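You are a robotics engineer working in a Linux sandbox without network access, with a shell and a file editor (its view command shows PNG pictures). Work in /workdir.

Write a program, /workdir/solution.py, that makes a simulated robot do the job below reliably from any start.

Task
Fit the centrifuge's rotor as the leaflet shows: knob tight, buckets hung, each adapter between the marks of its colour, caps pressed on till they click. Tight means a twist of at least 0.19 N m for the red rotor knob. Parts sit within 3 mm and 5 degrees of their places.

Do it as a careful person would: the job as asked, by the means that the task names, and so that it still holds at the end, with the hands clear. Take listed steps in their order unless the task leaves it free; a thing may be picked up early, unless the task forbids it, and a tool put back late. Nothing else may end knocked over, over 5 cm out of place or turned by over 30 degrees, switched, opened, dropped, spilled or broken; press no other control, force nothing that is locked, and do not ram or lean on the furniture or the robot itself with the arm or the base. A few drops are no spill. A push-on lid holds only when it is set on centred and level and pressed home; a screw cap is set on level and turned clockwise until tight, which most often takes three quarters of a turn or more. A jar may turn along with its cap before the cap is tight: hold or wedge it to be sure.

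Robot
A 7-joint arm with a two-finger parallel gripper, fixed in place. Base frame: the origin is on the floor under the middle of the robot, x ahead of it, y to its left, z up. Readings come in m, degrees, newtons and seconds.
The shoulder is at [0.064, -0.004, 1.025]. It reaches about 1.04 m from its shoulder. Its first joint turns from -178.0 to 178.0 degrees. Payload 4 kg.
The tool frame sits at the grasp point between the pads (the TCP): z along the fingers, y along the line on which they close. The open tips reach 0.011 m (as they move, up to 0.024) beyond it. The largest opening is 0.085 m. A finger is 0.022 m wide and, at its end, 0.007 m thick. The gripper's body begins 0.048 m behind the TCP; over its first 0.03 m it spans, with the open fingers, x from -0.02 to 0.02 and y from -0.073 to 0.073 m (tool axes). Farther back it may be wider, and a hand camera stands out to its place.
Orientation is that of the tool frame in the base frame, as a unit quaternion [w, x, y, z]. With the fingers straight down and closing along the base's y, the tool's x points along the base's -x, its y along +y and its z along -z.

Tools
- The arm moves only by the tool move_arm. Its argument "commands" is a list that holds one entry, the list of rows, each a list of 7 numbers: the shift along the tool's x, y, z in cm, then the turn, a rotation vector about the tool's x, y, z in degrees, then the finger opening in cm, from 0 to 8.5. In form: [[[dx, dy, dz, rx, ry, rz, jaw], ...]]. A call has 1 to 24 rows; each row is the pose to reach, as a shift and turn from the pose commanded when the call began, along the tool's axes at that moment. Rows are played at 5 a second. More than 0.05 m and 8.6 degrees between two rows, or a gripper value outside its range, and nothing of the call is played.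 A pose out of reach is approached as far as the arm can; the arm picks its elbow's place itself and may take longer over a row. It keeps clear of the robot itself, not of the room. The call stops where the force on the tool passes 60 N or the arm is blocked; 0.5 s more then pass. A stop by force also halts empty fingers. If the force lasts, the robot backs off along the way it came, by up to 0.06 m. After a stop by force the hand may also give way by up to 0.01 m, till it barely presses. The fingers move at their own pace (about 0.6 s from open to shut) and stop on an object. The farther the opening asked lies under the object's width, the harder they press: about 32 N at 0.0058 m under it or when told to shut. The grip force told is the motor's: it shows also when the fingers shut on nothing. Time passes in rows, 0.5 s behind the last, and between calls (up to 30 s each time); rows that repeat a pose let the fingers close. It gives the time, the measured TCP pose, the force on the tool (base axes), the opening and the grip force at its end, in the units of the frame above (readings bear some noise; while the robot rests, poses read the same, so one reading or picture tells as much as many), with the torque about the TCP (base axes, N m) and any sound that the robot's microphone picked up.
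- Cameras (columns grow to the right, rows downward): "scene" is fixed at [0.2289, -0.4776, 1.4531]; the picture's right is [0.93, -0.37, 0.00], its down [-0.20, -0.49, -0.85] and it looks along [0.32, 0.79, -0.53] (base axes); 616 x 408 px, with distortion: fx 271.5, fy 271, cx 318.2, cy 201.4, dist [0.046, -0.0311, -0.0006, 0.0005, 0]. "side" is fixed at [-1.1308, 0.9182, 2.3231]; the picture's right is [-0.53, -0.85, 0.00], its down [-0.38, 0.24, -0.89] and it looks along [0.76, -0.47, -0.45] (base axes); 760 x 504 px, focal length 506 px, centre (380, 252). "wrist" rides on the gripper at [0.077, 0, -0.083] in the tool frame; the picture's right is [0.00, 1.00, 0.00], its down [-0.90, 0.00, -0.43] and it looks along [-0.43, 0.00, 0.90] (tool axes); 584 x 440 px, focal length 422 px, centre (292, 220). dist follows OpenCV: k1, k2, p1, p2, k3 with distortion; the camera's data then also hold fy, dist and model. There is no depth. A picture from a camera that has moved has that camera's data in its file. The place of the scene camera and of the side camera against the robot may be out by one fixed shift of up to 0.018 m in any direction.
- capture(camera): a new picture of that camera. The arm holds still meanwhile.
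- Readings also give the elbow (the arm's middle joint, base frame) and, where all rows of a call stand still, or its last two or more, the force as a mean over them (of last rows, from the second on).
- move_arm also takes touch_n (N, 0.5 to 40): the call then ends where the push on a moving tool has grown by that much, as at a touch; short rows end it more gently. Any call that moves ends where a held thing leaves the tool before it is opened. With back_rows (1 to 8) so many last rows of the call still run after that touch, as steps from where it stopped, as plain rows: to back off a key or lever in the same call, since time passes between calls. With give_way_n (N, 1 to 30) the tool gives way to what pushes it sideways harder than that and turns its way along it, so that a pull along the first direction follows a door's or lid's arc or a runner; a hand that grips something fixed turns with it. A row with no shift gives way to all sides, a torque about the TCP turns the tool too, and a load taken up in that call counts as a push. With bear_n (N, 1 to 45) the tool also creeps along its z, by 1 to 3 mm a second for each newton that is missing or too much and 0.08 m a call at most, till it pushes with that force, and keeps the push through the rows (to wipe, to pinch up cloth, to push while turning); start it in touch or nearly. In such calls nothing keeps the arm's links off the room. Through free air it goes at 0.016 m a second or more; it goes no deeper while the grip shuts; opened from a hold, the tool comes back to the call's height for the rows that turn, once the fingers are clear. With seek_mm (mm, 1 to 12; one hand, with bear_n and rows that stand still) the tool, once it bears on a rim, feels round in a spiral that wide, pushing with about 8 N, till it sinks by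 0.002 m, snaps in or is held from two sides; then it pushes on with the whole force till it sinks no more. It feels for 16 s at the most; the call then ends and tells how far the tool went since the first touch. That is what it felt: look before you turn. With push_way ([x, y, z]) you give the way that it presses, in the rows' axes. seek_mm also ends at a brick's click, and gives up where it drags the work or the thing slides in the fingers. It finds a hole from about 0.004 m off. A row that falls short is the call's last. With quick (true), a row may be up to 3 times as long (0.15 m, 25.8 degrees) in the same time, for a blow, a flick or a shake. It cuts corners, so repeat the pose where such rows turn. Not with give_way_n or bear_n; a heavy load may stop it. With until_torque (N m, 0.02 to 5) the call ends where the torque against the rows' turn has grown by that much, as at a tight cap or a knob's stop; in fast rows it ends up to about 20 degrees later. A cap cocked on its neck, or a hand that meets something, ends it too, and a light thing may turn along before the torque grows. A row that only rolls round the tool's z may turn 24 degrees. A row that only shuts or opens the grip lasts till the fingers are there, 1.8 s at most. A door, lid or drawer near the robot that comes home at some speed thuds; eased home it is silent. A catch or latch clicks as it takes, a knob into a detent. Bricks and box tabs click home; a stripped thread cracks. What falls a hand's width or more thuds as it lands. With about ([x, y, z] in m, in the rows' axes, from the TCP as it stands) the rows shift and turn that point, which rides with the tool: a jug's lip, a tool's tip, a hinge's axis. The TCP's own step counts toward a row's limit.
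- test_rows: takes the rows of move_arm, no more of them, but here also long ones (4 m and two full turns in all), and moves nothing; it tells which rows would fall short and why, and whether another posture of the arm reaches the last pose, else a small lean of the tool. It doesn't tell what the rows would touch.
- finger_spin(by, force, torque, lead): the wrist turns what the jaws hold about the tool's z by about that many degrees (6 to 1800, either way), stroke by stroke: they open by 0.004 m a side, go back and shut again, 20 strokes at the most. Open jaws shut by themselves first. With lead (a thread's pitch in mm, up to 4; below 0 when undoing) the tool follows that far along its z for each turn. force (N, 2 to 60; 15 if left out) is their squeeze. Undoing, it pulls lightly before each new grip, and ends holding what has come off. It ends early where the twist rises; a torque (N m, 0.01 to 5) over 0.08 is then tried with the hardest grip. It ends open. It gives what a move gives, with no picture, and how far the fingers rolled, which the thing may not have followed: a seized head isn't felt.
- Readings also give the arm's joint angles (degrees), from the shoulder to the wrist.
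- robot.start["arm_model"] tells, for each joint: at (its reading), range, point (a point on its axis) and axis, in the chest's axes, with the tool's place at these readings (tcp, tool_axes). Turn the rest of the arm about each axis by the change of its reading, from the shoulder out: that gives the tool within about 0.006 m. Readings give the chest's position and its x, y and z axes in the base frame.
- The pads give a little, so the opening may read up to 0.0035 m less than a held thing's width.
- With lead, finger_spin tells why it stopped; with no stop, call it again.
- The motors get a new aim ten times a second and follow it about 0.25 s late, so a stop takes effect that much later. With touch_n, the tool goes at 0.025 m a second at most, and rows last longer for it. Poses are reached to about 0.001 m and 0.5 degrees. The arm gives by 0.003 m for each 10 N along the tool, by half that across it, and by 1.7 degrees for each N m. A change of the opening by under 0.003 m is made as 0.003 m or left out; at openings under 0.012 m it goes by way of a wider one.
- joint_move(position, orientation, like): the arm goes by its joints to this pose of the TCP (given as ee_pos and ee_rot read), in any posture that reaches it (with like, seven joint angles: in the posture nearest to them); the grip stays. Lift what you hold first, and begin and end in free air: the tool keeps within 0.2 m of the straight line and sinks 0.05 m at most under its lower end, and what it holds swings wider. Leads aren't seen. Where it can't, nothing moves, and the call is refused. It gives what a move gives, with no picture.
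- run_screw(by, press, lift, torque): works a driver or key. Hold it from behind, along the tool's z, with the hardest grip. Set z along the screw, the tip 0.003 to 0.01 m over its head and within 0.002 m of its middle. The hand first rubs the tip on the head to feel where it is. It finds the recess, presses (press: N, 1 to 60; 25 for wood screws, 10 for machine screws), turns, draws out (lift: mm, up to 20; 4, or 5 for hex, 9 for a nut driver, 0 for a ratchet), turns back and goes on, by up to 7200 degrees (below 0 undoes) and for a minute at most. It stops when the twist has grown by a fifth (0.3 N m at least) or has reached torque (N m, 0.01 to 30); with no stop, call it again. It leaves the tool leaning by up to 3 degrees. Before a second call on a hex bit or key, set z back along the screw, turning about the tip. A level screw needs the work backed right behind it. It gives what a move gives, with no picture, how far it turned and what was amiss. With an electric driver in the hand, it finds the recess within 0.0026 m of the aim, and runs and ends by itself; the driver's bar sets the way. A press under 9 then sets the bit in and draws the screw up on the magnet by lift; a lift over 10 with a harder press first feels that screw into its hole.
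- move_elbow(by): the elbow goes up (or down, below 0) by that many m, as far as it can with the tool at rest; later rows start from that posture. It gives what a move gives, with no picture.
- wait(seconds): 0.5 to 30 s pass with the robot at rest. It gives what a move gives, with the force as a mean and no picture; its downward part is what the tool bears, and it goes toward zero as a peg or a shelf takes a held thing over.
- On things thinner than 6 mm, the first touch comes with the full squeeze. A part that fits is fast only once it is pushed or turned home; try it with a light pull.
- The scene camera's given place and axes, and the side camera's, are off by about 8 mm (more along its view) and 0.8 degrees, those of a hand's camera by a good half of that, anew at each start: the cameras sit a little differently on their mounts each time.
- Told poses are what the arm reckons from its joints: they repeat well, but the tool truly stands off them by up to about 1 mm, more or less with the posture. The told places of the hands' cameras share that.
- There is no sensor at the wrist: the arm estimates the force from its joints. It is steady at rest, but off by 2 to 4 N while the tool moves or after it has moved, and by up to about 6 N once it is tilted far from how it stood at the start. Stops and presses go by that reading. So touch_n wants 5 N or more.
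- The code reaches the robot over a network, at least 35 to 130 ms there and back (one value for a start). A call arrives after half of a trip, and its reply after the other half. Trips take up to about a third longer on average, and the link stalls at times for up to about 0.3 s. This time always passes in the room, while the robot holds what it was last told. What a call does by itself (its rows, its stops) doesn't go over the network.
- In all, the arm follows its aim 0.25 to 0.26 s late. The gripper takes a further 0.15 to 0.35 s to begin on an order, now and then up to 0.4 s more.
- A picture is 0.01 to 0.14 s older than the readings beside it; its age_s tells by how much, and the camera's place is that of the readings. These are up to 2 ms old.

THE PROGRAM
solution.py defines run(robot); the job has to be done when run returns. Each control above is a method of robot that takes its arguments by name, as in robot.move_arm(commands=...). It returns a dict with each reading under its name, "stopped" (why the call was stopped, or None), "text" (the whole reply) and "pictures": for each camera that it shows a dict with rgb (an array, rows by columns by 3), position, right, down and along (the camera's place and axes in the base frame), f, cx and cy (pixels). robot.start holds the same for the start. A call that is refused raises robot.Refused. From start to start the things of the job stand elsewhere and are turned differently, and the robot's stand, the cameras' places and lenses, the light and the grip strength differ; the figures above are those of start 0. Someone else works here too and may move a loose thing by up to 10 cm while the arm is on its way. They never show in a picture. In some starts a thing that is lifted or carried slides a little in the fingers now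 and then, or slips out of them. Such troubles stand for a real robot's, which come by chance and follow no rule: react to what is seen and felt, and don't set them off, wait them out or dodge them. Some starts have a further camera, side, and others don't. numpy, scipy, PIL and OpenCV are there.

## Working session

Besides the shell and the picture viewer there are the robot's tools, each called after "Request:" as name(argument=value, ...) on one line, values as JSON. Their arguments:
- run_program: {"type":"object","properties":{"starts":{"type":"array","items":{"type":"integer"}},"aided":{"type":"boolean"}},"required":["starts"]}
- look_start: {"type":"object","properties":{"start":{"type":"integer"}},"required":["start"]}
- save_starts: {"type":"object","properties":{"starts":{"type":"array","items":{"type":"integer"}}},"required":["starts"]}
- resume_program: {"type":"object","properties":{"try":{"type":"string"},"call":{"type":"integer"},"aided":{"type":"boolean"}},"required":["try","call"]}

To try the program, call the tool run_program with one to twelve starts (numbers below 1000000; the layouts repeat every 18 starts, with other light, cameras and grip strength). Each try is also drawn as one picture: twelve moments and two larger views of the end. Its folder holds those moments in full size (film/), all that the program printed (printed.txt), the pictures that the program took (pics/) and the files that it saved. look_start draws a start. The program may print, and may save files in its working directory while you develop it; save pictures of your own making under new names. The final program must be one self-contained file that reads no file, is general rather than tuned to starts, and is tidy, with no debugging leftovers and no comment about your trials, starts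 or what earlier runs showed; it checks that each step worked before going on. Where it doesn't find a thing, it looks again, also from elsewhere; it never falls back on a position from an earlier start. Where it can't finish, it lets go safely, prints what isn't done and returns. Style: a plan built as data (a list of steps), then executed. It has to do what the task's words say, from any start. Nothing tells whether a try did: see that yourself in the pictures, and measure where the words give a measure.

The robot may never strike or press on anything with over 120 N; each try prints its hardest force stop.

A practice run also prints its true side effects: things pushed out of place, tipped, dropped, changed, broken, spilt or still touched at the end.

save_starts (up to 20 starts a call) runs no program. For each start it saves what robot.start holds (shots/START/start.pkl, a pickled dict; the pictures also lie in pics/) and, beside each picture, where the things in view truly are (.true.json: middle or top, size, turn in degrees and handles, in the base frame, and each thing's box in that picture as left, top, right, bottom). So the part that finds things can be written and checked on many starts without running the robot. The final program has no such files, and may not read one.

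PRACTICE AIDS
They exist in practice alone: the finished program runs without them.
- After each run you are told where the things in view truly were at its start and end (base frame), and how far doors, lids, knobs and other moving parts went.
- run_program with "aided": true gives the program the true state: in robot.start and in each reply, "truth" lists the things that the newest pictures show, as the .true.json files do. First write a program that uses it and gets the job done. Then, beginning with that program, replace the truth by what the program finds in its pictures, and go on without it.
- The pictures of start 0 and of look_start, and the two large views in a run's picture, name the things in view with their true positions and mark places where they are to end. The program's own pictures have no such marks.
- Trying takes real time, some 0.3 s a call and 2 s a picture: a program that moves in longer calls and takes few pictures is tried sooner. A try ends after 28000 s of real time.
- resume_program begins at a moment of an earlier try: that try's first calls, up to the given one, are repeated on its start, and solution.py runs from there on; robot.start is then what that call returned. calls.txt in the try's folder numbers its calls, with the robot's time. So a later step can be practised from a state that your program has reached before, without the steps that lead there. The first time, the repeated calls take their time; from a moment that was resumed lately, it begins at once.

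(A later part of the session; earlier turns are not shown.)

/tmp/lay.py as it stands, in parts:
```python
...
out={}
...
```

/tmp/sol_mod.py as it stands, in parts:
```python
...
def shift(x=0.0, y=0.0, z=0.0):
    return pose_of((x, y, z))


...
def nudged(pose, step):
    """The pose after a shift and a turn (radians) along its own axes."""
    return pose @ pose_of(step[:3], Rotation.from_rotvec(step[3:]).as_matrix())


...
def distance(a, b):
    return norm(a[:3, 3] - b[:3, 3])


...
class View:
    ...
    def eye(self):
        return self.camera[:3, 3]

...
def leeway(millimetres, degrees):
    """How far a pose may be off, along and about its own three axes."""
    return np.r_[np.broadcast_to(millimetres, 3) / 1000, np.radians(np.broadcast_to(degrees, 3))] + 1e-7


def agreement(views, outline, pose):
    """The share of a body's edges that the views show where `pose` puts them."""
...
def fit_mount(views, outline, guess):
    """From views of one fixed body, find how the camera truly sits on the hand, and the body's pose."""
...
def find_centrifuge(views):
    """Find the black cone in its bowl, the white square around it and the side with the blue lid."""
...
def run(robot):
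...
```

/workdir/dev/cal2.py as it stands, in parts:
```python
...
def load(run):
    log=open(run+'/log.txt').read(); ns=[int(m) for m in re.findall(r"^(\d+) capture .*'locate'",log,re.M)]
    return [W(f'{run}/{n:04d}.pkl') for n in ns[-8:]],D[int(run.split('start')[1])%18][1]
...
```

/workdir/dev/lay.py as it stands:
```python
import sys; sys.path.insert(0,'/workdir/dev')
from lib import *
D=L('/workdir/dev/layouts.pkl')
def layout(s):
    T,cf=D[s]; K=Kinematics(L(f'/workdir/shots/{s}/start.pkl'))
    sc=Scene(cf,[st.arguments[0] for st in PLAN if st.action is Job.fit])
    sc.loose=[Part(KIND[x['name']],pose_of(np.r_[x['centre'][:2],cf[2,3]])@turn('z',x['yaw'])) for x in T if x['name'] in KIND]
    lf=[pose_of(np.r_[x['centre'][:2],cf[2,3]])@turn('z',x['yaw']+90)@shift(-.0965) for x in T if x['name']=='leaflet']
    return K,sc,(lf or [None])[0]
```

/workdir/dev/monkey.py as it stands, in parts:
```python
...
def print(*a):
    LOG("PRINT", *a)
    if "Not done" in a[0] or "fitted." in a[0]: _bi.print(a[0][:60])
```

```bash
cd /workdir; cat src/70_planner.py
```

```text
# ---------------------------------------------------------------- choosing grasps and routes

LINK_RADIUS = 0.048
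PAD_DEPTH = 0.008           # from the finger tips back to where the pads meet a part's axis
RELEASE = 0.008             # how much the fingers open to let go
CARRY_HEIGHT = HOUSING_TOP + 0.022
HANDY_REACH = 0.56
LONGEST_SWING = 140
LEANS = range(-40, 41, 10)
ALL_LEANS = (-2, 2, *range(-180, 180, 5))


@dataclass
class Grasp:
    part: Part
    tool: np.ndarray        # the tool's pose as it grips
    top: np.ndarray         # the pose from which it comes, and to which it lifts
    opening: float          # the opening on the way down
    merit: float

    def lifted(self, height):
        return between(self.tool, self.top, height / (self.top - self.tool)[2, 3])

    def way(self):
        return [between(self.tool, self.top, share) for share in np.linspace(0, 1, 13)]


@dataclass
class Goal:
    pose: np.ndarray        # where the part is to end
    way_in: float           # how far above that it starts to engage
    slack: float = 0.0      # how far above that it may be let go
    merit: float = 0.0
    seat: int = None


def can_grip(up):
    """For the vertical in the tool's axes: do the fingers point down and close level, with the camera off the ground?"""
    return (up[..., 2] < -0.45) & (abs(up[..., 1]) < 0.1) & (up[..., 0] > -0.66)


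def grip_width(kind):
    return 2 * (FLANGE_RADIUS if kind == "bucket" else SHAPES[kind].radius)


def grip_on(kind, yaw, lean):
    """The tool's pose in a part's frame when it grips across the part, leaning about the closing line."""
    shape, slant = SHAPES[kind], np.radians(lean)
    height = shape.tips_at + 0.011 * abs(np.sin(slant)) + PAD_DEPTH * abs(np.cos(slant))
    if abs(lean) > 90 and kind != "bucket":
        height = shape.height - height
    return (turn("z", yaw) @ shift(z=height) @ turn("y", lean + 180)
            @ shift(z=PAD_DEPTH - tip_reach(grip_width(kind))))


class Planner:
    def __init__(self, kinematics, scene):
        self.kinematics, self.scene = kinematics, scene
        self.refused = []

    def supposing(self, **changes):
        """A planner for the scene as it would be after these changes."""
        other = copy(self)
        other.scene = copy(self.scene)
        vars(other.scene).update(changes)
        return other

    def room(self, tools, points, ignore=None):
        """For each tool pose, the least room around points that ride with the tool."""
        tools = np.asarray(tools)
        return self.scene.gap(points @ tools[:, :3, :3].transpose(0, 2, 1) + tools[:, None, :3, 3], ignore).min(axis=1)

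    def reaches(self, tool):
        if any(distance(tool, other) < 0.03 and angle(tool, other) < 15 for other in self.refused):
            return False
        joints = self.kinematics.posture(tool)
        return joints is not None and self.scene.gap(self.kinematics.links(joints)).min() > LINK_RADIUS + ROOMY

    def twist(self, tool):
        """How far the hand is rolled from having its camera on the side away from the robot."""
        return abs(wrapped(heading(tool[:3, 1]) + 90 - self.kinematics.bearing(tool[:3, 3])))

    def merit(self, tool, room):
        return 1000 * min(room, ROOMY) - 0.12 * (180 - tilt(tool)) - (self.twist(tool) / 70) ** 2

    def hover(self, pose):
        """How far above this pose a part is carried."""
        return self.scene.bench + CARRY_HEIGHT - pose[2, 3]

    def approaches(self, part, tools, openings):
        """Those of the tool poses at a part to which the hand can come from above the housing, best first."""
        tools = [tool for tool in tools if self.kinematics.stretch(tool) < FULL_STRETCH]
        choices = [(self.merit(tool, room) - 4 * rank, tool, opening)
                   for rank, opening in enumerate(openings) if tools
                   for tool, room in zip(tools, self.room(tools, hand_skin(opening), part)) if room > TIGHT]
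        rise = max(0.04, self.scene.bench + CARRY_HEIGHT - part.skin[:, 2].min())
        for merit, tool, opening in sorted(choices, key=lambda choice: -choice[0]):
            for away in (UP, tool[:3, 2] / tool[2, 2]) if self.reaches(tool) else ():
                grasp = Grasp(part, tool, self.kinematics.eased(shift(*rise * away) @ tool), opening, merit)
                way = grasp.way()
                rooms = self.room(way, hand_skin(opening), part)
                if rooms.min() > min(rooms[0], ROOMY) - 0.001 and self.reaches(way[6]) and self.reaches(way[-1]):
                    yield grasp

    def grasps(self, part, goals, leans):
        """The grasps that can reach a part, lift it freely and hold it as one of the goals asks, best first."""
        ups = np.array([goal.pose[2, :3] for goal in goals])
        grips = [grip_on(part.kind, yaw, lean) for yaw in range(0, 360, 10) for lean in leans]
        tools = [part.pose @ grip for grip in grips
                 if can_grip((part.pose @ grip)[2, :3]) and can_grip(ups @ grip[:3, :3]).any()]
        openings = [grip_width(part.kind) + spare for spare in (0.016, 0.008)]
        for grasp in self.approaches(part, tools, openings):
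            if (part.gap(carry(grasp.tool, hand_skin(grasp.opening))).min() > 0.001
                    and self.room(grasp.way()[2:], within(grasp.tool, part.skin), part).min() > -0.001):
                yield grasp

    def best_goal(self, kind, in_hand, goals, ignore=None, least=TIGHT):
        """Of the places that would do for a held part, the handiest one that has room, or None."""
        to_tool, hand = inv(in_hand), hand_skin(grip_width(kind) + RELEASE)
        choices = [(goal, raised(goal.pose, goal.slack) @ to_tool) for goal in goals]
        choices = [(goal, tool) for goal, tool in choices if can_grip(tool[2, :3])]
        if not choices:
            return None
        rooms = self.room([tool for _, tool in choices], hand, ignore)
        merits = [self.merit(tool, room) + goal.merit for (goal, tool), room in zip(choices, rooms)]
        for index in np.argsort(merits)[::-1]:
            goal, tool = choices[index]
            way = [raised(tool, height) for height in np.linspace(0, self.hover(goal.pose), 5)]
            if (rooms[index] > least and self.reaches(way[0]) and self.reaches(way[-1])
                    and self.room(way, hand, ignore).min() > least):
                return goal
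        return None

    def bench_places(self, part, stance):
        """Poses in which a part can be put on a roomy spot of the bench near it, and be taken from its top again."""
        spots, rest = np.array(self.scene.clear_spots), resting(part.kind, stance)
        rooms = np.min([self.scene.gap(spots + height * UP, part) for height in (0.02, 0.2)], axis=0)
        merits = (200 * np.minimum(rooms, 0.1) - 12 * norm(spots - part.middle, axis=1)
                  - 50 * abs(within(self.scene.centrifuge, spots)[:, 0]))
        needed = 0.01 + norm(Part(part.kind, rest).skin[:, :2], axis=1).max()
        goals, hand = [], hand_skin(grip_width(part.kind) + 2 * RELEASE)
        for rank, spot in enumerate(peaks(np.where(rooms > needed, merits, np.nan), spots, -100, 0.04, 4)):
            for yaw in range(0, 360, 20):
                pose = pose_of(spot) @ turn("z", yaw) @ rest
                if stance != "lying":
                    goals.append(Goal(pose, 0.005, merit=-rank))
                    continue
                next_tool = pose @ grip_on(part.kind, 180, 55)
                handy = self.reaches(next_tool) and self.room([next_tool], hand, part)[0] > 2 * TIGHT
                if handy or tilt(part.pose) > 135:
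                    goals += [Goal(pose @ turn("z", roll), 0.005, merit=10 * handy - rank) for roll in range(0, 360, 10)]
        return goals

    def regrip(self, part):
        """The best grasp for standing a part on a roomy spot, or else for laying it down there handily; or None."""
        for stance in ("upright", "lying") if tilt(part.pose) > 20 else ("upright",):
            if (goals := self.bench_places(part, stance)) and (grasp := self.transfer(part, goals, ALL_LEANS)):
                return grasp
        return None

    def transfer(self, part, goals, leans=LEANS):
        """The best grasp that can take a part to one of the goals, or None."""
        tried = []
        for grasp in self.grasps(part, goals, leans):
            if any(grasp.tool is tool for tool in tried):
                continue
            if self.best_goal(part.kind, inv(grasp.tool) @ part.pose, goals, part):
                return grasp
            tried.append(grasp.tool)
            if len(tried) > 30:
                break
        return None

    def inward(self, grasp):
        """The height and the shift by which a gripped part comes in from the bench's edge before it is lifted."""
        ahead = self.scene.centrifuge[:3, 0]
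        short = min(0.14, self.scene.edgewards(grasp.part))
        points = np.vstack([hand_skin(grip_width(grasp.part.kind)), within(grasp.tool, grasp.part.skin)])
        for length, height, swerve in product(np.arange(short, 0.035, -0.03), (0.012, 0.04), (0, 20, -20, 40, -40)):
            slide = shift(*length * turn("z", swerve)[:3, :3] @ ahead)
            corners = [grasp.lifted(height), slide @ grasp.lifted(height), slide @ grasp.top]
            way = [between(a, b, share) for a, b in zip(corners, corners[1:]) for share in np.linspace(0, 1, 10)]
            if self.room(way, points, grasp.part).min() > 0.005 and all(map(self.reaches, corners)):
                return height, slide
        return 0.006, np.eye(4)

    def drag(self, part):
        """How the shut fingers can come down on a low part, and the motion that draws it into the open; or None."""
        top, tools = np.r_[part.middle[:2], part.skin[:, 2].max()], []
        for side, lean, yaw in product(range(0, 360, 10), (0, 15, 30, 40, 50), range(0, 360, 15)):
            axes = (turn("z", side) @ turn("y", 180 + lean) @ turn("z", yaw))[:3, :3]
            corner = np.r_[-np.sign(axes[2, :2].round(3)) * (0.011, 0.007), tip_reach(0)]
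            tools.append(pose_of(top - axes @ corner, axes))
        touches, pulls = list(islice(self.approaches(part, tools, [0.0]), 30)), circle(0.05, 0, 24)[0]
        openness = self.room([shift(*pull) for pull in pulls], np.linspace(top, top + 0.4 * UP, 20), part)
        openness -= 0.25 * abs(norm((top + pulls - self.kinematics.shoulder)[:, :2], axis=1) - HANDY_REACH)
        pulls = [pull for pull in pulls[np.argsort(-openness)]
                 if self.room([shift(*share * pull + 0.003 * UP) for share in (0.3, 0.6, 1)], part.skin, part).min() > 0]
        for pull, touch, swivel in product(pulls[:6], touches, (0, 12, -12)):
            slide = shift(*top + pull) @ turn("z", swivel) @ shift(*-top)
            drawn = [between(touch.tool, slide @ touch.tool, 0.5)] + [slide @ tool for tool in touch.way()]
            if (self.kinematics.stretch(drawn[1]) < EASY_STRETCH and all(map(self.reaches, drawn[1::6]))
                    and self.room(drawn, hand_skin(0.0), part).min() > 2 * TIGHT):
                return touch, slide
        return None

    def route(self, start, end, points):
        """Postures by which the arm gets from one posture to another with room for the points, or None."""
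        def room(joints):
            tool = self.kinematics.forward(joints)[0]
            return min(self.room([tool], points)[0], self.scene.gap(self.kinematics.links(joints)).min() - LINK_RADIUS)

        def free(a, b):
            return all(room(joints) > needed
                       for joints in np.linspace(a, b, int(abs((b - a) * [3, 3, 3, 3, 2, 2, 1]).max() / 4) + 3))

        def detours(joints):
            folded = np.r_[joints[0], 5, 0, 85, 0, 90, joints[6]]
            stops = [joints + share * (folded - joints) + swing * np.eye(7)[0]
                     for share, swing in product((0, 0.15, 0.3, 0.6, 1), (0, 8, -8))]
            return [stop for stop in stops if free(joints, stop)]

        needed = min(ROOMY, room(start), room(end)) - 0.002
        ways = [[start, end]]
        if not free(start, end):
            ways = [[start, *stops, end] for stops in product(detours(start), detours(end))]
        for way in sorted(ways, key=lambda way: norm(np.diff(way, axis=0), axis=1).sum()):
            if len(way) == 2 or free(way[1], way[2]):
                return [joints for a, b in zip(way, way[1:])
                        for joints in np.linspace(a, b, int(np.ceil(abs(b - a).max() / LONGEST_SWING)) + 1)[1:]] or [end]
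        return None
```

```bash
cd /workdir; cat src/80_job.py
```

```text
# ---------------------------------------------------------------- the work

# Where the camera hovers to see the bench, in the centrifuge's frame.
LOOKOUTS = ((0, 0.3), (0, -0.3), (0.12, 0.28), (0.1, -0.26), (-0.15, 0.25), (-0.15, -0.25),
            (-0.04, 0.5), (-0.06, -0.45), (-0.17, 0), (0.25, -0.33))
LEAST_TORQUE, SPIN_TORQUE, FIRM_TORQUE, THREAD_PITCH = 0.19, 0.3, 0.55, 1.25
HARDEST_PRESS = 54
PRESS_SLANT = 0.12          # under load the arm gives outwards by this share of what it gives upwards
TOLERANCE = 0.003


def looking_at(target, yaw, span, slant=0):
    """The tool pose from which the camera looks down at a point, its picture's top towards `yaw`."""
    camera = pose_of(target) @ turn("z", yaw - 90) @ turn("x", 180 - slant) @ shift(z=-span)
    return camera @ inv(CAMERA_ON_TOOL)


class Job:
    def __init__(self, robot, kinds):
        self.robot, self.arm, self.kinematics = robot, Arm(robot), Kinematics(robot.start)
        self.kinds, self.mount = kinds, np.eye(4)
        self.scene = self.planner = None
        self.held = None            # the part in the fingers, with its pose in the tool frame
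        self.way_out = None         # where the tool can go back to in a straight line
        self.clicked = set()
        self.in_doubt = False       # whether the bench has to be looked over again

    # ---- moving and looking

    def look(self):
        picture = self.robot.capture(camera="wrist")["pictures"]["wrist"]
        return View(picture, self.arm.opening, self.mount)

    def travel(self, tool):
        """Go through free air to a pose, around whatever is known to be in the way."""
        joints, self.way_out = self.kinematics.posture(tool), None
        if joints is None:
            raise NoWay("a pose is out of reach")
        stops = [joints]
        if self.planner:
            points = hand_skin(round(self.arm.opening, 3))
            if self.arm.holding:
                points = np.vstack([points, self.held.skin])
            stops = self.planner.route(self.arm.joints, joints, points)
        if not (stops and all(self.arm.swing(self.kinematics.forward(stop)[0], stop) for stop in stops[:-1])
                and self.arm.swing(tool, joints)):
            if self.planner:
                self.planner.refused.append(tool)
            raise NoWay("there is no free way to a pose")
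        self.way_out = tool

    def look_from(self, tools):
        """Pictures from those of the poses that the arm gets to."""
        for tool in tools:
            if self.planner.reaches(tool) and self.planner.room([tool], hand_skin(FULL_OPENING))[0] > ROOMY:
                with suppress(NoWay):
                    self.travel(tool)
                    self.arm.open(FULL_OPENING)
                    yield self.look()

    def above(self, ahead, left, span, yaw=0, slant=0):
        """The tool pose for looking at a point of the bench that is given in the centrifuge's frame."""
        centrifuge = self.scene.centrifuge
        return looking_at(carry(centrifuge, (ahead, left, 0)), heading(centrifuge[:3, 0]) + yaw, span, slant)

    def lookout(self, ahead, left):
        """The steepest pose within reach for looking over the bench around a point."""
        tools = [self.above(ahead, left, 0.5, yaw, slant) for slant in (0, -12, -25) for yaw in (0, 60, -60, 100)]
        return next(filter(self.planner.reaches, tools), tools[0])

    def locate(self):
        """Find the centrifuge and, from several views of it, how the camera truly sits on the hand."""
        self.arm.open(FULL_OPENING)
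        for bearing in (30, 0, 60, -30, -60):
            with suppress(NoWay):
                self.travel(looking_at(self.kinematics.shoulder + 0.5 * turn("z", bearing)[:3, 0], bearing, 1.32))
            first = self.look()
            centrifuge = find_centrifuge([first])
            if centrifuge is not None:
                break
        else:
            raise Setback("the centrifuge was not found")
        self.scene = Scene(centrifuge, self.kinds)
        self.planner = Planner(self.kinematics, self.scene)
        views = list(self.look_from([
            self.above(*LOOKOUTS[1], 0.5), self.above(-0.01, 0, 0.42, -80), self.above(0, 0.06, 0.33, -90, 25),
            self.above(-0.01, 0, 0.42), self.above(0, -0.06, 0.33, 90, 25), self.above(-0.01, 0, 0.42, 80),
            self.above(*LOOKOUTS[0], 0.5)]))
        mount, centrifuge = fit_mount([first] + views, spindle_outline, centrifuge)
        if len(views) < 5 or agreement(views[1:-1], spindle_outline, centrifuge) < 0.55:
            self.scene = self.planner = None
            raise Setback("the views of the spindle do not agree")
        self.mount, self.scene.centrifuge, self.scene.bench = mount, centrifuge, centrifuge[2, 3]
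        return True

    def survey(self):
        """Find the leaflet, which the arm has to keep off, and the parts."""
        scene = self.scene
        tools = [self.above(0.22, 0.35, 0.58, yaw, slant) for yaw in (20, 40, 60) for slant in (-20, -30)]
        for view in islice(self.look_from(tools), 1):
            scene.leaflet = find_leaflet(view, scene.centrifuge)
        self.look_around(closely=False)
        for part in scene.loose:
            part.sure = tilt(part.pose) < 20
        places = [part.pose[:3, 3] for part in scene.loose if part.sure]
        scene.clear_spots = [(a + b) / 2 for a, b in combinations_with_replacement(places, 2)]
        self.in_doubt = len(places) < len(scene.loose)
        return bool(places)

    def look_around(self, closely=True):
        """Look over the bench, the near side first, from more and more places until every part is accounted for."""
        scene = self.scene
        side = np.sign(within(scene.centrifuge, self.arm.aim[:3, 3])[1])
        spots = sorted(LOOKOUTS, key=lambda spot: LOOKOUTS.index(spot) - 3 * (spot[1] * side > 0))
        for view in self.look_from(self.lookout(*spot) for spot in spots):
            scene.notice(view)
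            for part in [part for part in scene.loose if closely and not part.sure]:
                self.examine(part)
            if not scene.missing():
                scene.lenience = 0.0
                return
        scene.phantoms, scene.lenience = [], 0.25 - scene.lenience

    def examine(self, part):
        """Settle from two sides whether a part is truly there, and how it lies."""
        scene, kind, bearing = self.scene, part.kind, self.kinematics.bearing(part.middle)
        along = heading(part.pose[:3, 2] + 0.01 * part.pose[:3, 0])
        spot = pose_of(np.r_[part.middle[:2], part.skin[:, 2].min()]) @ turn("z", along)
        poses = [spot @ turn("z", yaw) @ resting(kind, stance)
                 for yaw, stance in ((0, "upright"), (0, "inverted"), (0, "lying"), (180, "lying"))]
        end_on = bearing + wrapped(along - bearing, 180)
        yaws = [end_on, end_on + 180, end_on + 40, end_on - 40, bearing, bearing + 70, bearing - 70]
        tools = [looking_at(part.middle, yaw, span, slant)
                 for span in (0.3, 0.42) for slant in (38, 20, -20, 0, -35) for yaw in yaws]
        tools = (tool for tool in tools
                 if in_sight(part.skin, (tool @ CAMERA_ON_TOOL)[:3, 3], lambda at: scene.gap(at, part)).mean() > 0.7)
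        views = [scene.sight(view, part) for view in islice(self.look_from(tools), 2)]
        part.sure = True
        if views:
            fits = [settle(views, kind, settle(views, kind, pose)[0]) for pose in poses]
            LOG("   examine", kind, [(round(f[1], 2), round(evidence(views, outline_of(kind), f[0]))) for f in fits])
            if max(share for _, share in fits) < LEAST_AGREEMENT[kind] + 0.15:
                fits += propped_fits(views, part)
            part.pose, share = max(fits, key=lambda fit: evidence(views, outline_of(kind), fit[0]))
            LOG("   examined", round(share, 2), round(tilt(part.pose)))
            if share < LEAST_AGREEMENT[kind] - 0.05:
                scene.loose.remove(part)
                scene.phantoms.append(spot[:3, 3])

    def look_at_held(self):
        """Measure how the held part sits in the fingers; gives its pose in the base frame."""
        view, kind = self.scene.sight(self.look()), self.held.kind
        pads = view.tool @ shift(z=tip_reach(self.arm.opening) - PAD_DEPTH)
        expected = inv(pads) @ view.tool @ self.held.pose
        spread = leeway((4, 1, 4), (1, 4, 4 * (kind == "rotor")))
        best, best_share = None, 0
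        for lean, slide in product((0, -10, 10, -22, 22, -35, 35, -50, 50), (0, 0.006, -0.004, 0.012)):
            guess = pads @ shift(z=slide) @ turn("y", lean) @ expected
            pose, share = fit_pose([view], outline_of(kind), guess, spread, pads, (12, 8, 5, 3, 2, 1.5))
            if share > best_share + 0.02:
                best, best_share = pose, share
            if best_share > 0.8 - 0.004 * abs(lean):
                break
        LOG("   share", round(best_share, 2))
        if best_share < LEAST_AGREEMENT[kind] - 0.1:
            raise Setback(f"the {kind} does not show properly in the fingers")
        self.held.pose = inv(view.tool) @ best
        return best

    def inspect(self):
        """Measure the fitted parts from two places; gives those in view that are not where they belong."""
        fitted, amiss = self.scene.fitted, {}
        tools = [self.above(0, 0, span) @ shift(y=side) for span in (0.34, 0.38, 0.42) for side in (0.045, -0.045)]
        views = list(islice(self.look_from(tools), 2))
        if not views:
            raise NoWay("the camera cannot get over the rotor")
        for (kind, seat), part in fitted.items():
            if kind != "cap" and ("cap", seat) in fitted:
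                continue
            sights, outline = [self.scene.sight(view, part) for view in views], outline_of(kind)
            spread = leeway(8, (0, 0, 3 * (kind == "rotor")))
            guesses = [raised(part.pose, rise) for rise in (0, 0.008, -0.008)]
            pose, share = max((fit_pose(sights, outline, guess, spread) for guess in guesses),
                              key=lambda fit: fit[1] - 15 * distance(fit[0], part.pose))
            rise = pose[2, 3] - part.pose[2, 3]
            LOG("   inspect", (kind, seat), round(share, 2), vec(inv(self.scene.centrifuge) @ pose))
            if share > 0.35 and abs(rise) < TOLERANCE and distance(pose, part.pose) < 2 * TOLERANCE:
                part.pose = raised(pose, -rise)
            else:
                amiss[kind, seat] = Part(kind, pose, sure=share > LEAST_AGREEMENT[kind])
        return amiss

    # ---- taking and putting

    def come_down(self, grasp):
        """Bring the fingers down to a part, watching that it and its neighbours stay where they were."""
        arm, part = self.arm, grasp.part
        offset = grasp.tool[:3, 3] - part.middle

        def watch():
            self.scene.notice(self.look())
            grasp.tool = pose_of(part.middle + offset, grasp.tool[:3, :3])
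            if part not in self.scene.loose or self.planner.room([grasp.tool], hand_skin(grasp.opening), part)[0] < 0:
                raise Setback(f"things have moved around the {part.kind}")

        self.travel(grasp.top)
        arm.open(grasp.opening)
        watch()
        arm.line(grasp.lifted(0.04))
        watch()
        if not arm.feel(grasp.tool):
            raise Setback(f"the fingers met something on the way to the {part.kind}")
        watch()
        if distance(arm.aim, grasp.tool) > 0.002:
            arm.feel(grasp.tool)

    def take(self, grasp):
        """Grip a part and lift it."""
        arm, part = self.arm, grasp.part
        self.come_down(grasp)
        arm.shut()
        if abs(arm.opening + 0.001 - grip_width(part.kind)) > 0.004:
            arm.open(grasp.opening)
            raise Setback(f"the fingers did not close on the {part.kind}")
        self.scene.loose.remove(part)
        self.held, arm.holding = Part(part.kind, inv(grasp.tool) @ part.pose), True
        height, slide = self.planner.inward(grasp)
        for corner in (grasp.lifted(height), slide @ grasp.lifted(height), slide @ grasp.top):
            if not arm.line(corner):
                raise Setback(f"the {part.kind} does not come away freely")
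        self.look_at_held()

    def put(self, goal):
        """Carry the held part over a place, lower it by feel, and let go once a picture shows it down."""
        arm, held = self.arm, self.held
        self.travel(raised(goal.pose, self.planner.hover(goal.pose)) @ inv(held.pose))
        entry, arm.heard = raised(goal.pose, goal.way_in + 0.005), ""
        self.look_at_held()
        for _ in range(5):
            if not self.planner.best_goal(held.kind, held.pose, [goal], least=0):
                raise Setback(f"the {held.kind} has shifted in the fingers")
            arm.line(entry @ inv(held.pose), 0.08)
            if norm((self.look_at_held() - entry)[:2, 3]) > 0.001:
                arm.line(entry @ inv(held.pose))
            arm.feel(raised(goal.pose, -0.006) @ inv(held.pose), 0.009 + goal.slack)
            if -TOLERANCE < self.look_at_held()[2, 3] - goal.pose[2, 3] < goal.slack + TOLERANCE or "snap" in arm.heard:
                break
            arm.line(raised(arm.aim, 0.004))
        else:
            raise Setback(f"the {held.kind} does not go down into its place")
        self.let_go()

    def let_go(self):
        self.arm.open(grip_width(self.held.kind) + RELEASE)
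        self.arm.line(raised(self.arm.aim, 0.045))
        self.way_out = None

    def put_aside(self):
        """Put the held part on a roomy spot of the bench, upright if the grip allows it."""
        part = Part(self.held.kind, self.arm.aim @ self.held.pose)
        for stance in ("upright", "lying", "inverted"):
            goal = self.planner.best_goal(part.kind, self.held.pose, self.planner.bench_places(part, stance))
            if goal:
                self.put(goal)
                self.scene.loose.append(Part(part.kind, goal.pose))
                return
        raise Setback(f"there is no room to put the {part.kind} down")

    def move_aside(self, grasp):
        self.take(grasp)
        self.put_aside()

    def lay_down(self):
        """Lower the held part onto the bench by feel alone."""
        part = Part(self.held.kind, self.arm.aim @ self.held.pose)
        spot = self.planner.bench_places(part, "upright")[0].pose[:3, 3]
        tool = pose_of(spot) @ turn("z", self.kinematics.bearing(spot)) @ turn("x", 180)
        self.travel(raised(tool, 0.16))
        self.arm.feel(raised(tool, tip_reach(0)))
        self.let_go()

    def drag(self, touch, slide):
        """Draw a part along the bench under the shut fingers."""
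        arm = self.arm
        self.come_down(touch)
        arm.feel(raised(touch.tool, -0.006))
        pressing = raised(arm.aim, -0.002)
        arm.line(pressing, 0.02)
        self.way_out, self.in_doubt = slide @ touch.top, True
        arm.line(slide @ pressing, 0.03)
        arm.line(raised(arm.aim, 0.01), 0.03)
        touch.part.pose = slide @ touch.part.pose

    def swing_lid(self, degrees):
        """Take the lid by its handle and ease it to this angle."""
        arm, scene = self.arm, self.scene

        def on_handle(lid):
            bar = pose_of(carry(scene.centrifuge @ lid_pose(lid), HANDLE_BAR), scene.centrifuge[:3, :3])
            return bar @ turn("y", np.interp(lid, (LID_LOW, LID_OPEN), (160, 120))) @ turn("z", 90) @ shift(z=-0.01)

        self.travel(on_handle(scene.lid) @ shift(z=-0.06))
        arm.open(0.025)
        if not arm.feel(on_handle(scene.lid)):
            raise Setback("the fingers did not get round the lid's handle")
        arm.shut()
        for lid in np.linspace(scene.lid, degrees, 6)[1:]:
            if arm.opening < 0.006 or not arm.follow([on_handle(a) for a in np.linspace(scene.lid, lid + 1, 12)]):
                break
            scene.lid = lid
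        arm.open(0.025)
        self.way_out = arm.aim @ shift(z=-0.06)
        arm.line(self.way_out)
        if scene.lid != degrees:
            raise Setback("the lid did not follow the hand")

    def free_up(self, parts):
        """Bring one of these parts, none of which can go straight to its place, into a handier pose."""
        scene, planner = self.scene, self.planner
        for part in parts:
            if grasp := planner.regrip(part):
                return self.move_aside(grasp)
        for part in parts:
            near = [other for other in scene.loose if other is not part and other.gap(part.skin).min() < 0.07]
            if near and planner.supposing(loose=[other for other in scene.loose if other not in near]).regrip(part):
                for other in sorted(near, key=lambda other: other.gap(part.middle)):
                    if grasp := planner.regrip(other):
                        return self.move_aside(grasp)
        for part in parts:
            if np.ptp(part.skin[:, 2]) < 0.06 and (drag := planner.drag(part)):
                return self.drag(*drag)
        for part in parts:
            if grasp := planner.supposing(lid=LID_LOW).regrip(part):
                self.swing_lid(LID_LOW)
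                return self.move_aside(grasp)
        raise Setback("the part cannot be got at" if parts else "the part was not found")

    # ---- the steps

    def places_for(self, kind):
        """The free places in the centrifuge for a part of this kind, in every turn that leaves it alike."""
        centrifuge, fitted = self.scene.centrifuge, self.scene.fitted
        if kind == "rotor":
            goals = [Goal(centrifuge @ shift(z=SHOULDER) @ turn("z", 90), STUD_TOP - SHOULDER)]
        elif kind == "knob":
            goals = [Goal(centrifuge @ shift(z=STUD_TOP - 0.004), 0.004)]
        else:
            goals = []
            for seat, colour in enumerate(SEAT_COLOURS):
                notches = fitted["rotor", None].pose @ turn("z", 90 * seat) @ shift(NOTCH_RADIUS)
                near_lid = 100 * within(centrifuge, notches[:3, 3])[0]
                if (kind, seat) in fitted:
                    continue
                if kind == "bucket":
                    foot = NOTCH_FLOOR + PIN_RADIUS - PIN_HEIGHT
                    goals.append(Goal(raised(notches, foot), ARM_TOP - foot, 0.001, near_lid, seat))
                    continue
                mouth = pose_of(carry(fitted["bucket", seat].pose, UP * SHAPES["bucket"].height))
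                if kind == "cap":
                    goals.append(Goal(raised(mouth, -0.005), 0.019, 0.0, near_lid, seat))
                elif SHAPES[kind].colour == colour:
                    goals.append(Goal(raised(mouth, -0.072), 0.072, 0.002, near_lid, seat))
        yaws = range(0, 360, 180 if kind in ("rotor", "bucket") else 20)
        return [replace(goal, pose=goal.pose @ turn("z", yaw)) for goal in goals for yaw in yaws]

    def fit(self, kind):
        """Put one part of this kind in its place; false if one first had to be made handier."""
        scene, goals = self.scene, self.places_for(kind)
        parts = [part for part in scene.loose if part.kind == kind]
        grasps = [self.planner.transfer(part, goals) for part in parts if tilt(part.pose) < 20]
        if not any(grasps):
            self.free_up(parts)
            return False
        self.take(max(filter(None, grasps), key=lambda grasp: grasp.merit - 40 * scene.edgewards(grasp.part)))
        goal = self.planner.best_goal(kind, self.held.pose, goals)
        if goal is None:
            raise Setback(f"the {kind} has shifted in the fingers")
        self.put(goal)
        key, snapped = (kind, goal.seat), "snap" in self.arm.heard
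        scene.fitted[key] = Part(kind, goal.pose)
        if stray := self.inspect().get(key):
            del scene.fitted[key]
            scene.loose += [stray] * stray.sure
            raise Setback(f"the {kind} does not sit in its place")
        scene.wanted[kind] -= 1
        if kind == "cap" and snapped:
            self.clicked.add(goal.seat)
        return True

    def tighten(self):
        """Screw the knob down, then wring it with the hardest grip and feel how hard it resists."""
        arm, knob, centrifuge = self.arm, self.scene.fitted["knob", None], self.scene.centrifuge
        tool = raised(centrifuge, knob.pose[2, 3] - self.scene.bench) @ grip_on("knob", 180, 0)
        self.travel(raised(tool, 0.04))
        arm.open(grip_width("knob") + 0.016)
        arm.feel(tool)
        for _ in range(9):
            if arm.spin(360, SPIN_TORQUE, THREAD_PITCH):
                break
        idle, twists = arm.twist, []
        arm.shut()
        while len(twists) < 3 or (len(twists) < 16 and twists[-1] - idle < FIRM_TORQUE):
            arm.follow([arm.aim @ turn("z", 2)] * 3)
            twists.append(arm.twist)
        arm.open(grip_width("knob") + 0.016)
        torque = np.mean(sorted(twists)[-3:]) - (idle + arm.twist) / 2
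        LOG("   twist", idle, twists, arm.twist, torque)
        arm.line(raised(arm.aim, 0.05))
        knob.pose = centrifuge @ shift(z=SHOULDER + SHAPES["rotor"].height)
        if self.inspect() or torque < LEAST_TORQUE + 0.08:
            raise Setback("the knob is not tight")
        print(f"The knob resists with about {torque:.2f} N m.")
        return True

    def press(self, seat):
        """Press a cap down with the shut fingers until it clicks."""
        if seat in self.clicked:
            return True
        arm, fitted = self.arm, self.scene.fitted
        top = carry(fitted["cap", seat].pose, UP * SHAPES["cap"].height)
        notches = fitted["rotor", None].pose @ turn("z", 90 * seat) @ shift(NOTCH_RADIUS)
        spot = raised(notches, top[2] - notches[2, 3] + tip_reach(0))
        tools = [spot @ turn("z", yaw) @ turn("x", 180) for yaw in range(0, 360, 15)]
        rooms = self.planner.room([raised(tool, 0.004) for tool in tools], hand_skin(0.0))
        tool = max(zip(tools, rooms), key=lambda choice: self.planner.merit(*choice))[0]
        arm.shut()
        self.travel(raised(tool, 0.02))
        arm.heard, idle = "", arm.force
        arm.line(tool, 0.03)
        outward = turn("z", self.kinematics.bearing(top))[:3, 0]
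        for depth in np.arange(0.005, 0.045, 0.002):
            steady = arm.line(shift(*(-UP - PRESS_SLANT * outward) * depth) @ tool, 0.01)
            if "snap" in arm.heard or not steady or (arm.force - idle)[2] > HARDEST_PRESS:
                break
        LOG("   press", seat, round(depth, 3), (arm.force - idle).round(1), vec(inv(tool) @ arm.pose))
        arm.line(tool, 0.03)
        arm.line(self.way_out)
        if "snap" not in arm.heard:
            self.inspect()
            raise Setback("the cap did not click")
        return True

    def check(self):
        """See that everything still sits in its place."""
        if amiss := self.inspect():
            raise Setback("out of place: " + ", ".join(kind for kind, _ in amiss))
        return True

    def regroup(self):
        """Get the hand clear and empty, the lid open and, if in doubt, a fresh view of the bench."""
        if self.way_out is not None and distance(self.arm.aim, self.way_out) > 0.001:
            self.arm.line(self.way_out)
        if self.arm.holding:
            with suppress(Setback):
                self.put_aside()
        if self.arm.holding:
            self.lay_down()
        if self.scene and self.scene.lid != LID_OPEN:
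            self.swing_lid(LID_OPEN)
        if self.scene and self.in_doubt and +self.scene.wanted:
            self.look_around()
        self.in_doubt = False
```

```bash
cd /workdir; cat src/90_plan.py; cat dev/trace.py dev/build.sh dev/sum.sh dev/ed.py
```

```text
# ---------------------------------------------------------------- the plan

@dataclass(frozen=True)
class Step:
    title: str
    action: callable        # a method of Job; it gives true once the step is seen to be done
    arguments: tuple = ()


PLAN = [
    Step("find the centrifuge", Job.locate),
    Step("find the parts", Job.survey),
    Step("set the rotor on the spindle", Job.fit, ("rotor",)),
    Step("set the knob on the stud", Job.fit, ("knob",)),
    Step("tighten the knob", Job.tighten),
    *[Step(f"hang bucket {number}", Job.fit, ("bucket",)) for number in (1, 2, 3, 4)],
    *[Step(f"put {colour} adapter {number} between the {colour} marks", Job.fit, (f"{colour} adapter",))
      for colour in ("blue", "yellow") for number in (1, 2)],
    *[Step(f"set cap {number} on", Job.fit, ("cap",)) for number in (1, 2, 3, 4)],
    *[Step(f"press cap {seat + 1} till it clicks", Job.press, (seat,)) for seat in range(4)],
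    Step("check that every part sits in its place", Job.check),
]
ATTEMPTS = 12


def carry_out(job, step):
    for _ in range(ATTEMPTS):
        try:
            job.regroup()
            LOG("STEP", step.title)
            if step.action(job, *step.arguments):
                return True
        except (Setback, job.robot.Refused) as trouble:
            print(f"{step.title}: {trouble}")
            job.in_doubt = True
    return False


def run(robot):
    job = Job(robot, [step.arguments[0] for step in PLAN if step.action is Job.fit])
    left = list(PLAN)
    while left and carry_out(job, left[0]):
        left.pop(0)
    job.in_doubt = False
    with suppress(Setback, robot.Refused):
        job.regroup()
    print("Not done: " + "; ".join(step.title for step in left) if left else "The rotor is fitted.")


# ---- development tracing (not part of the final program)
import pickle as _pk, builtins as _bi, time as _time, traceback as _tb
np.set_printoptions(precision=4, suppress=True, linewidth=200)
_log = open("log.txt", "w")
def LOG(*a):
    _bi.print(*a, file=_log); _log.flush()
def print(*a):
    LOG("PRINT", *a); _bi.print(*a)
def vec(T): return np.r_[T[:3,3]*1000,np.degrees(Rotation.from_matrix(T[:3,:3]).as_rotvec())].round(1)
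class _Spy:
    def __init__(s, r): s._r = r; s.start = r.start; s.Refused = r.Refused; s.n = 0; s.last = r.start
    def __getattr__(s, name):
        def call(**kw):
            s.n += 1
            try: r = getattr(s._r, name)(**kw)
            except s.Refused as e: LOG(s.n, 'REFUSED', name, e, kw if name != 'move_arm' else ''); raise
            if name == "capture":
                d = dict(r["pictures"][kw["camera"]]); d["w"] = s.last["grip_width"]; d["truth"] = r.get("truth")
                d["rgb"] = cv2.imencode(".png", np.ascontiguousarray(d["rgb"]))[1]; d.update(_state())
                _pk.dump(d, open("%04d.pkl" % s.n, "wb")); LOG(s.n, "capture", [f.name for f in _tb.extract_stack()[-5:-2]])
            else:
                s.last = r
                LOG(s.n, name, {k: v for k, v in kw.items() if k not in ("commands", "position", "orientation", "like")} or "", "t", r["t"], r["ee_pos"], "F", r["force"], "M", r["moment"][2], "w", r["grip_width"], "q", [round(x) for x in r["joint angles"]], r.get("heard") or "", (r["stopped"] or "")[:60])
            return r
        return call
_job = [None]
def _state():
    j = _job[0]; sc = j.scene; P = lambda p: p and (p.kind, p.pose, bool(p.sure))
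    return dict(mount=j.mount, aim=j.arm.aim, holding=j.arm.holding, jaw=j.arm.jaw, q=j.arm.joints, held=P(j.held), clicked=set(j.clicked), step=_step[0],
                scene=sc and dict(centrifuge=sc.centrifuge, wanted=dict(sc.wanted), loose=[P(p) for p in sc.loose], fitted={k: P(p) for k, p in sc.fitted.items()}, clear_spots=sc.clear_spots, lid=sc.lid, leaflet=sc.leaflet, phantoms=list(sc.phantoms)))
_init = Job.__init__
def _init2(self, robot, kinds): _init(self, robot, kinds); _job[0] = self
Job.__init__ = _init2
_step = [None]; _LOG = LOG
def LOG(*a):
    if a[0] == "STEP": _step[0] = a[1]
    _LOG(*a)
def _wrap(cls, name, after):
    f = getattr(cls, name)
    def g(self, *a, **k):
        r = f(self, *a, **k); after(self, r, *a); return r
    g.__name__ = name
    setattr(cls, name, g)
_wrap(Job, "look_at_held", lambda j, r, *a: LOG("   held", j.held.kind, "in cf", vec(inv(j.scene.centrifuge) @ r), "in hand", (j.held.middle * 1000).round(1), np.degrees(j.held.pose[:2, 2]).round(1)))
_wrap(Scene, "notice", lambda s, r, *a: LOG("   loose", " ".join("%s(%d,%d%s)" % (p.kind[:3], *(within(s.centrifuge, p.middle)[:2] * 1000), "" if tilt(p.pose) < 3 else " t%d" % tilt(p.pose)) for p in s.loose), "missing", dict(s.missing())))
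_wrap(Planner, "transfer", lambda p, g, part, *a: LOG("   grasp", part.kind, (within(p.scene.centrifuge, part.middle) * 1000).round(), g and "merit %.1f lean %.0f twist %.0f open %.3f away %s" % (g.merit, 180 - tilt(g.tool), p.twist(g.tool), g.opening, (g.top - g.tool)[:3, 3].round(2))))
_run = run
def run(robot):
    t = _time.process_time(); spy = _Spy(robot)
    try: _run(spy)
    except Exception: LOG(_tb.format_exc()); raise
    finally: _bi.print("calls", spy.n, "cpu", round(_time.process_time() - t))
#!/bin/bash
cd /workdir; cat src/*.py dev/trace.py "$@" > solution.py; python -m pyflakes solution.py 2>/dev/null | head; python -c "compile(open('solution.py').read(),'s','exec')"; wc -l solution.py
#!/bin/bash
# sum.sh RUNPREFIX : setbacks with call numbers
for d in /workdir/runs/$1*; do echo "== ${d##*/}"; awk '/^[0-9]+ /{n=$1} /leaflet|PRINT|  examine|REFUSED|Error/{print n, $0}' $d/log.txt | grep -v "rotor is fitted\|resists" | sed 's/np.float64//g' | cut -c1-${2:-150}; done
import glob
def _find(old):
    fs=[f for f in sorted(glob.glob('/workdir/src/*.py')) if old in open(f).read()]
    assert len(fs)==1 and open(fs[0]).read().count(old)==1,(fs,old)
    return fs[0],open(fs[0]).read()
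def rep(old,new):
    f,s=_find(old); open(f,'w').write(s.replace(old,new))
def span(a,b,new):
    f,s=_find(a); i=s.index(a); j=s.index(b,i+1) if b else len(s); open(f,'w').write(s[:i]+new+s[j:])
```

```bash
cd /workdir; cat dev/cal2.py dev/cal3.py dev/pins.py dev/lib.py dev/dry.py; ls runs | tail -30; df -h . | tail -1
```

```text
import sys; sys.path.insert(0,'/workdir/dev')
from lay import *
import re
def load(run):
    log=open(run+'/log.txt').read(); ns=[int(m) for m in re.findall(r"^(\d+) capture .*'locate'",log,re.M)]
    return [W(f'{run}/{n:04d}.pkl') for n in ns[-8:]],D[int(run.split('start')[1])%18][1]
if __name__=='__main__':
    vs,cf=load('/workdir/runs/023_start44'); g=find_centrifuge(vs[:1]); print(vec(inv(cf)@g))
    m,c=fit_mount(vs,spindle_outline,g); print(vec(inv(cf)@c),vec(m),[round(agreement([v],spindle_outline,c),2) for v in vs])
    sheet([draw(v,[(spindle_outline,c)]) for v in vs],'/workdir/v/a.png',3,1)
    m,c=fit_mount(vs,spindle_outline,cf); print(vec(inv(cf)@c),vec(m),[round(agreement([v],spindle_outline,c),2) for v in vs])
import sys; sys.path.insert(0,'/workdir/dev')
from cal2 import *
from multiprocessing import Pool
def one(run):
    vs,cf=load(run); rng=np.random.default_rng(len(run)+int(run.split('start')[1])); out=[]
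    m0,_=fit_mount(vs,spindle_outline,cf); told=[v.told.copy() for v in vs]
    for k in range(5):
        m=m0 if k==0 else nudged(np.eye(4),rng.normal(size=6)*leeway((7,7,11),0.7))
        for v,t in zip(vs,told): v.told=t@m0@inv(m); v.camera=v.told
        g=find_centrifuge(vs[:1])
        if g is None: out.append('none'); continue
        mm,c=fit_mount(vs,spindle_outline,g); e=distance(c,cf)*1000; a=min(agreement([v],spindle_outline,c) for v in vs[2:-1])
        out.append('%.1f/%.2f'%(e,a)+(str(vec(m)) if e>3 else ''))
    return run[-11:]+' '+' '.join(out)
for r in Pool(2).imap(one,sorted(sum([glob.glob('/workdir/runs/%s*'%a) for a in sys.argv[1:]],[]))): print(r)
import sys; sys.path.insert(0,'/workdir/dev')
from lib import *
import re
from multiprocessing import Pool
def held(v):
    j=Job.__new__(Job); j.scene=v.scene; j.held=Part(*v.d['held']); j.look=lambda:v
    j.arm=type('A',(),dict(opening=v.d['w']))(); return j
def one(run):
    log=open(run+'/log.txt').read(); out=[]
    for n in re.findall(r"^(\d+) capture .*look_at_held.*\n.*\n +held bucket",log,re.M):
        v=W(f'{run}/{int(n):04d}.pkl'); p=held(v).look_at_held(); q,c=pin_direction([v],p)
        out.append('%d/%.1f'%(vec(inv(p)@q)[5],c))
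    return run[-11:]+' '+' '.join(out)
if __name__=='__main__':
  for r in Pool(2).imap(one,sorted(sum([glob.glob('/workdir/runs/%s*'%a) for a in sys.argv[1:]],[]))): print(r)
import glob,sys
sys.path.insert(0,'/workdir/dev')
from util import *
SRC='def LOG(*a): pass\ndef vec(a): pass\n'+''.join(open(f).read() for f in sorted(glob.glob('/workdir/src/*.py')))
open('/tmp/sol_mod.py','w').write(SRC)
sys.path.insert(0,'/tmp'); sys.dont_write_bytecode=True
import sol_mod
from sol_mod import *
np.set_printoptions(precision=4,suppress=True,linewidth=170)
def V(f,mount=np.eye(4)):
    d=L(f); v=View(d,d['w'],mount); v.d=d; v.name=f.split('/')[-1]; return v
def draw(v,items,scale=1):
    im=cv2.resize(v.d['rgb'],None,fx=scale,fy=scale,interpolation=cv2.INTER_CUBIC)
    for outline,pose in items:
        for e in outline(v,pose):
            P=carry(pose,e.points)
            for u,ok in zip(v.project(P),v.shows(P)):
                cv2.circle(im,tuple(int(x) for x in np.clip(np.round(((u+.5)*scale-.5)*16),-1e6,1e6)),12,(255,0,255) if ok else (255,128,0),-1,cv2.LINE_AA,4)
    return im
def vec(T): return np.r_[T[:3,3]*1000,np.degrees(Rotation.from_matrix(T[:3,:3]).as_rotvec())].round(2)
KIND={'rotor':'rotor','rotor bucket':'bucket','green bucket cap':'cap','blue tube adapter':'blue adapter','yellow tube adapter':'yellow adapter','red rotor knob':'knob'}
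def W(f):
    """view + scene from a traced run"""
    d=L(f); d['rgb']=cv2.imdecode(d['rgb'],1); v=View(d,d['w'],d['mount']); v.d=d; v.name=f.split('/')[-1][:-4]
    s=d['scene']; v.scene=None
    if s:
        sc=v.scene=Scene(s['centrifuge'],Counter(s['wanted']).elements()); sc.loose=[Part(*p) for p in s['loose']]; sc.fitted={k:Part(*p) for k,p in s['fitted'].items()}; [setattr(sc,k,x) for k,x in s.items() if k not in('centrifuge','wanted','loose','fitted')]
    return v
"""dry planning of whole job on true layouts"""
import sys; sys.path.insert(0,'/workdir/dev')
from lay import *
import time
def mk(s):
    K,sc,lf=layout(s); sc.leaflet=lf
    j=Job.__new__(Job); j.scene=sc; j.kinematics=K; j.planner=Planner(K,sc)
    pl=[p.pose[:3,3] for p in sc.loose]; sc.clear_spots=[(a+b)/2 for a,b in combinations_with_replacement(pl,2)]
    return j
def dry(j,kinds=None):
    sc,P=j.scene,j.planner; out=[]
    for kind in kinds or [st.arguments[0] for st in PLAN if st.action is Job.fit]:
        for att in range(6):
            goals=j.places_for(kind); parts=[p for p in sc.loose if p.kind==kind]
            gs=[g for g in [P.transfer(p,goals) for p in parts if tilt(p.pose)<20] if g]
            if gs:
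                g=max(gs,key=lambda g:g.merit+40*min(0,within(sc.centrifuge,g.part.middle)[0])); c=P.inward(g); sc.loose.remove(g.part)
                goal=P.best_goal(kind,inv(g.tool)@g.part.pose,goals); sc.fitted[kind,goal.seat]=Part(kind,goal.pose)
                x=within(sc.centrifuge,g.part.middle)[0]; x2=x+c[1][:3,3]@sc.centrifuge[:3,0]
                out.append('%s%.0f/%.0f'%(kind[:2],g.merit,180-tilt(g.tool))+('[%.0f>%.0f]'%(x*100,x2*100) if x<-.06 else '')); break
            state={}
            def take(g): state['g']=g; sc.loose.remove(g.part)
            def aside():
                g=state['g']
                for st in('upright','lying','inverted'):
                    goal=P.best_goal(g.part.kind,inv(g.tool)@g.part.pose,P.bench_places(g.part,st))
                    if goal: break
                sc.loose.append(Part(g.part.kind,goal.pose)); out.append('REGRIP(%s %.0f/%.0f %s)'%(g.part.kind[:2],g.merit,180-tilt(g.tool),st)); sc.lid=LID_OPEN
            def drag(t,pull): t.part.pose=pull@t.part.pose; pull=pull[:3,3]; out.append('DRAG(%.0f/%.0f %s)'%(t.merit,180-tilt(t.tool),(pull@sc.centrifuge[:3,:2]*100).round()))
            def lid(a): sc.lid=a; out.append('LID')
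            j.take,j.put_aside,j.drag,j.swing_lid=take,aside,drag,lid
            try: j.free_up(parts)
            except Setback: out.append('FAIL '+kind); return out
        else: out.append('LOOP '+kind); return out
    return out
if __name__=='__main__':
  for s in map(int,sys.argv[1:]):
    t=time.time(); j=mk(s)
    lk=[j.planner.reaches(j.above(0.2, 0.35, span, 0, slant)) for span in (0.58, 0.52) for slant in (-20, -28, -36)]
    print(s,''.join('x' if a else '.' for a in lk),' '.join(dry(j)),round(time.time()-t),flush=True)
def at(run,n):
    v=W(f'/workdir/runs/{run}/{n:04d}.pkl'); j=mk(int(run.split('start')[1])%18); j.scene=v.scene; j.planner=Planner(j.kinematics,v.scene)
    j.held=v.d['held'] and Part(*v.d['held']); return v,j,j.planner
019_start23
019_start24
019_start25
019_start26
019_start27
019_start28
019_start30
020_start23
021_start31
021_start32
021_start33
021_start34
022_start35
022_start36
022_start37
022_start38
022_start39
022_start40
023_start41
023_start42
023_start43
023_start44
023_start45
023_start46
023_start47
023_start48
023_start49
023_start50
023_start51
023_start52
/dev/vda        252G  6.6G   75G   9% /
```

```bash
cd /workdir; cat > /tmp/c.py <<'E'
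import sys; sys.path.insert(0,'/workdir/dev')
from cal2 import *
from multiprocessing import Pool
def one(run):
    vs,cf=load(run); rng=np.random.default_rng(len(run)+int(run.split('start')[1])); out=[]
    m0,_=fit_mount(vs,spindle_outline,cf); told=[v.told.copy() for v in vs]
    for k in range(4):
        m=m0 if k==0 else nudged(np.eye(4),rng.normal(size=6)*leeway((7,7,11),0.7))
        for v,t in zip(vs,told): v.told=t@m0@inv(m); v.camera=v.told
        g=find_centrifuge(vs[:1])
        if g is None: out.append('none'); continue
        for x,y in ((0,0),(.015,0),(-.015,0),(0,.015),(0,-.015)):
            mm,c=fit_mount(vs,spindle_outline,g@shift(x,y)); e=distance(c,cf)*1000; a=[agreement([v],spindle_outline,c) for v in vs]
            if k==0 or e>2.5 or (x,y)!=(0,0): out.append('\n   k%d %.1f %s'%(k,e,np.round(a,2)))
            if e<2.5: break
    return run[-11:]+' '+' '.join(out)
for r in Pool(2).imap(one,sorted(sum([glob.glob('/workdir/runs/%s*'%a) for a in sys.argv[1:]],[]))): print(r)
E
OMP_NUM_THREADS=1 timeout 550 python /tmp/c.py 021 022 023
```

```text
021_start31 
   k0 2.3 [0.98 0.56 0.99 0.74 0.95 0.63 0.88 0.54] 
   k2 2.5 [0.98 0.56 0.98 0.74 0.96 0.66 0.9  0.54] 
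   k2 2.5 [0.98 0.56 0.98 0.75 0.95 0.66 0.9  0.54] 
   k2 2.5 [0.98 0.56 0.99 0.74 0.95 0.66 0.92 0.54] 
   k2 2.5 [0.98 0.56 0.98 0.74 0.95 0.64 0.91 0.54]
021_start32 
   k0 0.6 [0.95 0.56 0.97 0.75 0.95 0.71 0.93 0.56]
021_start33 
   k0 0.8 [0.9  0.56 0.97 0.7  0.95 0.69 0.97 0.56]
021_start34 
   k0 0.4 [0.97 0.54 0.93 0.7  0.97 0.72 0.93 0.54]
022_start35 
   k0 0.9 [0.95 0.57 0.94 0.73 0.95 0.73 0.97 0.54]
022_start36 
   k0 0.5 [0.96 0.54 0.92 0.72 0.95 0.75 0.97 0.56]
022_start37 
   k0 0.7 [0.96 0.57 0.96 0.7  0.98 0.72 0.92 0.54]
022_start38 
   k0 1.0 [0.98 0.54 0.97 0.71 0.98 0.69 0.97 0.54]
022_start39 
   k0 1.0 [0.98 0.54 0.98 0.7  0.96 0.75 0.94 0.56]
022_start40 
   k0 0.9 [0.85 0.57 0.97 0.68 0.96 0.75 0.95 0.54]
023_start41 
   k0 1.8 [0.98 0.56 0.98 0.73 1.   0.73 0.96 0.54]
023_start42 
   k0 0.6 [0.96 0.57 0.97 0.74 0.94 0.72 0.97 0.56]
023_start43 
   k0 0.6 [0.95 0.59 0.98 0.72 0.97 0.72 0.96 0.57]
023_start44 
   k0 0.9 [0.92 0.56 0.98 0.69 0.96 0.76 0.92 0.56]
023_start45 
   k0 0.5 [0.94 0.56 0.97 0.77 0.96 0.71 0.97 0.56]
023_start46 
   k0 2.1 [0.98 0.54 0.94 0.73 0.94 0.73 0.98 0.56]
023_start47 
   k0 1.2 [0.87 0.56 0.97 0.73 0.95 0.7  0.94 0.56]
023_start48 
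   k0 0.7 [0.97 0.56 0.92 0.69 0.93 0.75 0.97 0.56]
023_start49 
   k0 1.8 [0.96 0.54 0.98 0.65 0.96 0.73 0.95 0.56]
023_start50 
   k0 1.1 [0.93 0.57 0.96 0.74 0.98 0.72 0.92 0.57]
023_start51 
   k0 0.8 [0.89 0.56 0.95 0.74 0.97 0.74 0.96 0.54]
023_start52 
   k0 0.7 [0.98 0.54 0.91 0.78 0.99 0.7  0.97 0.54]
```

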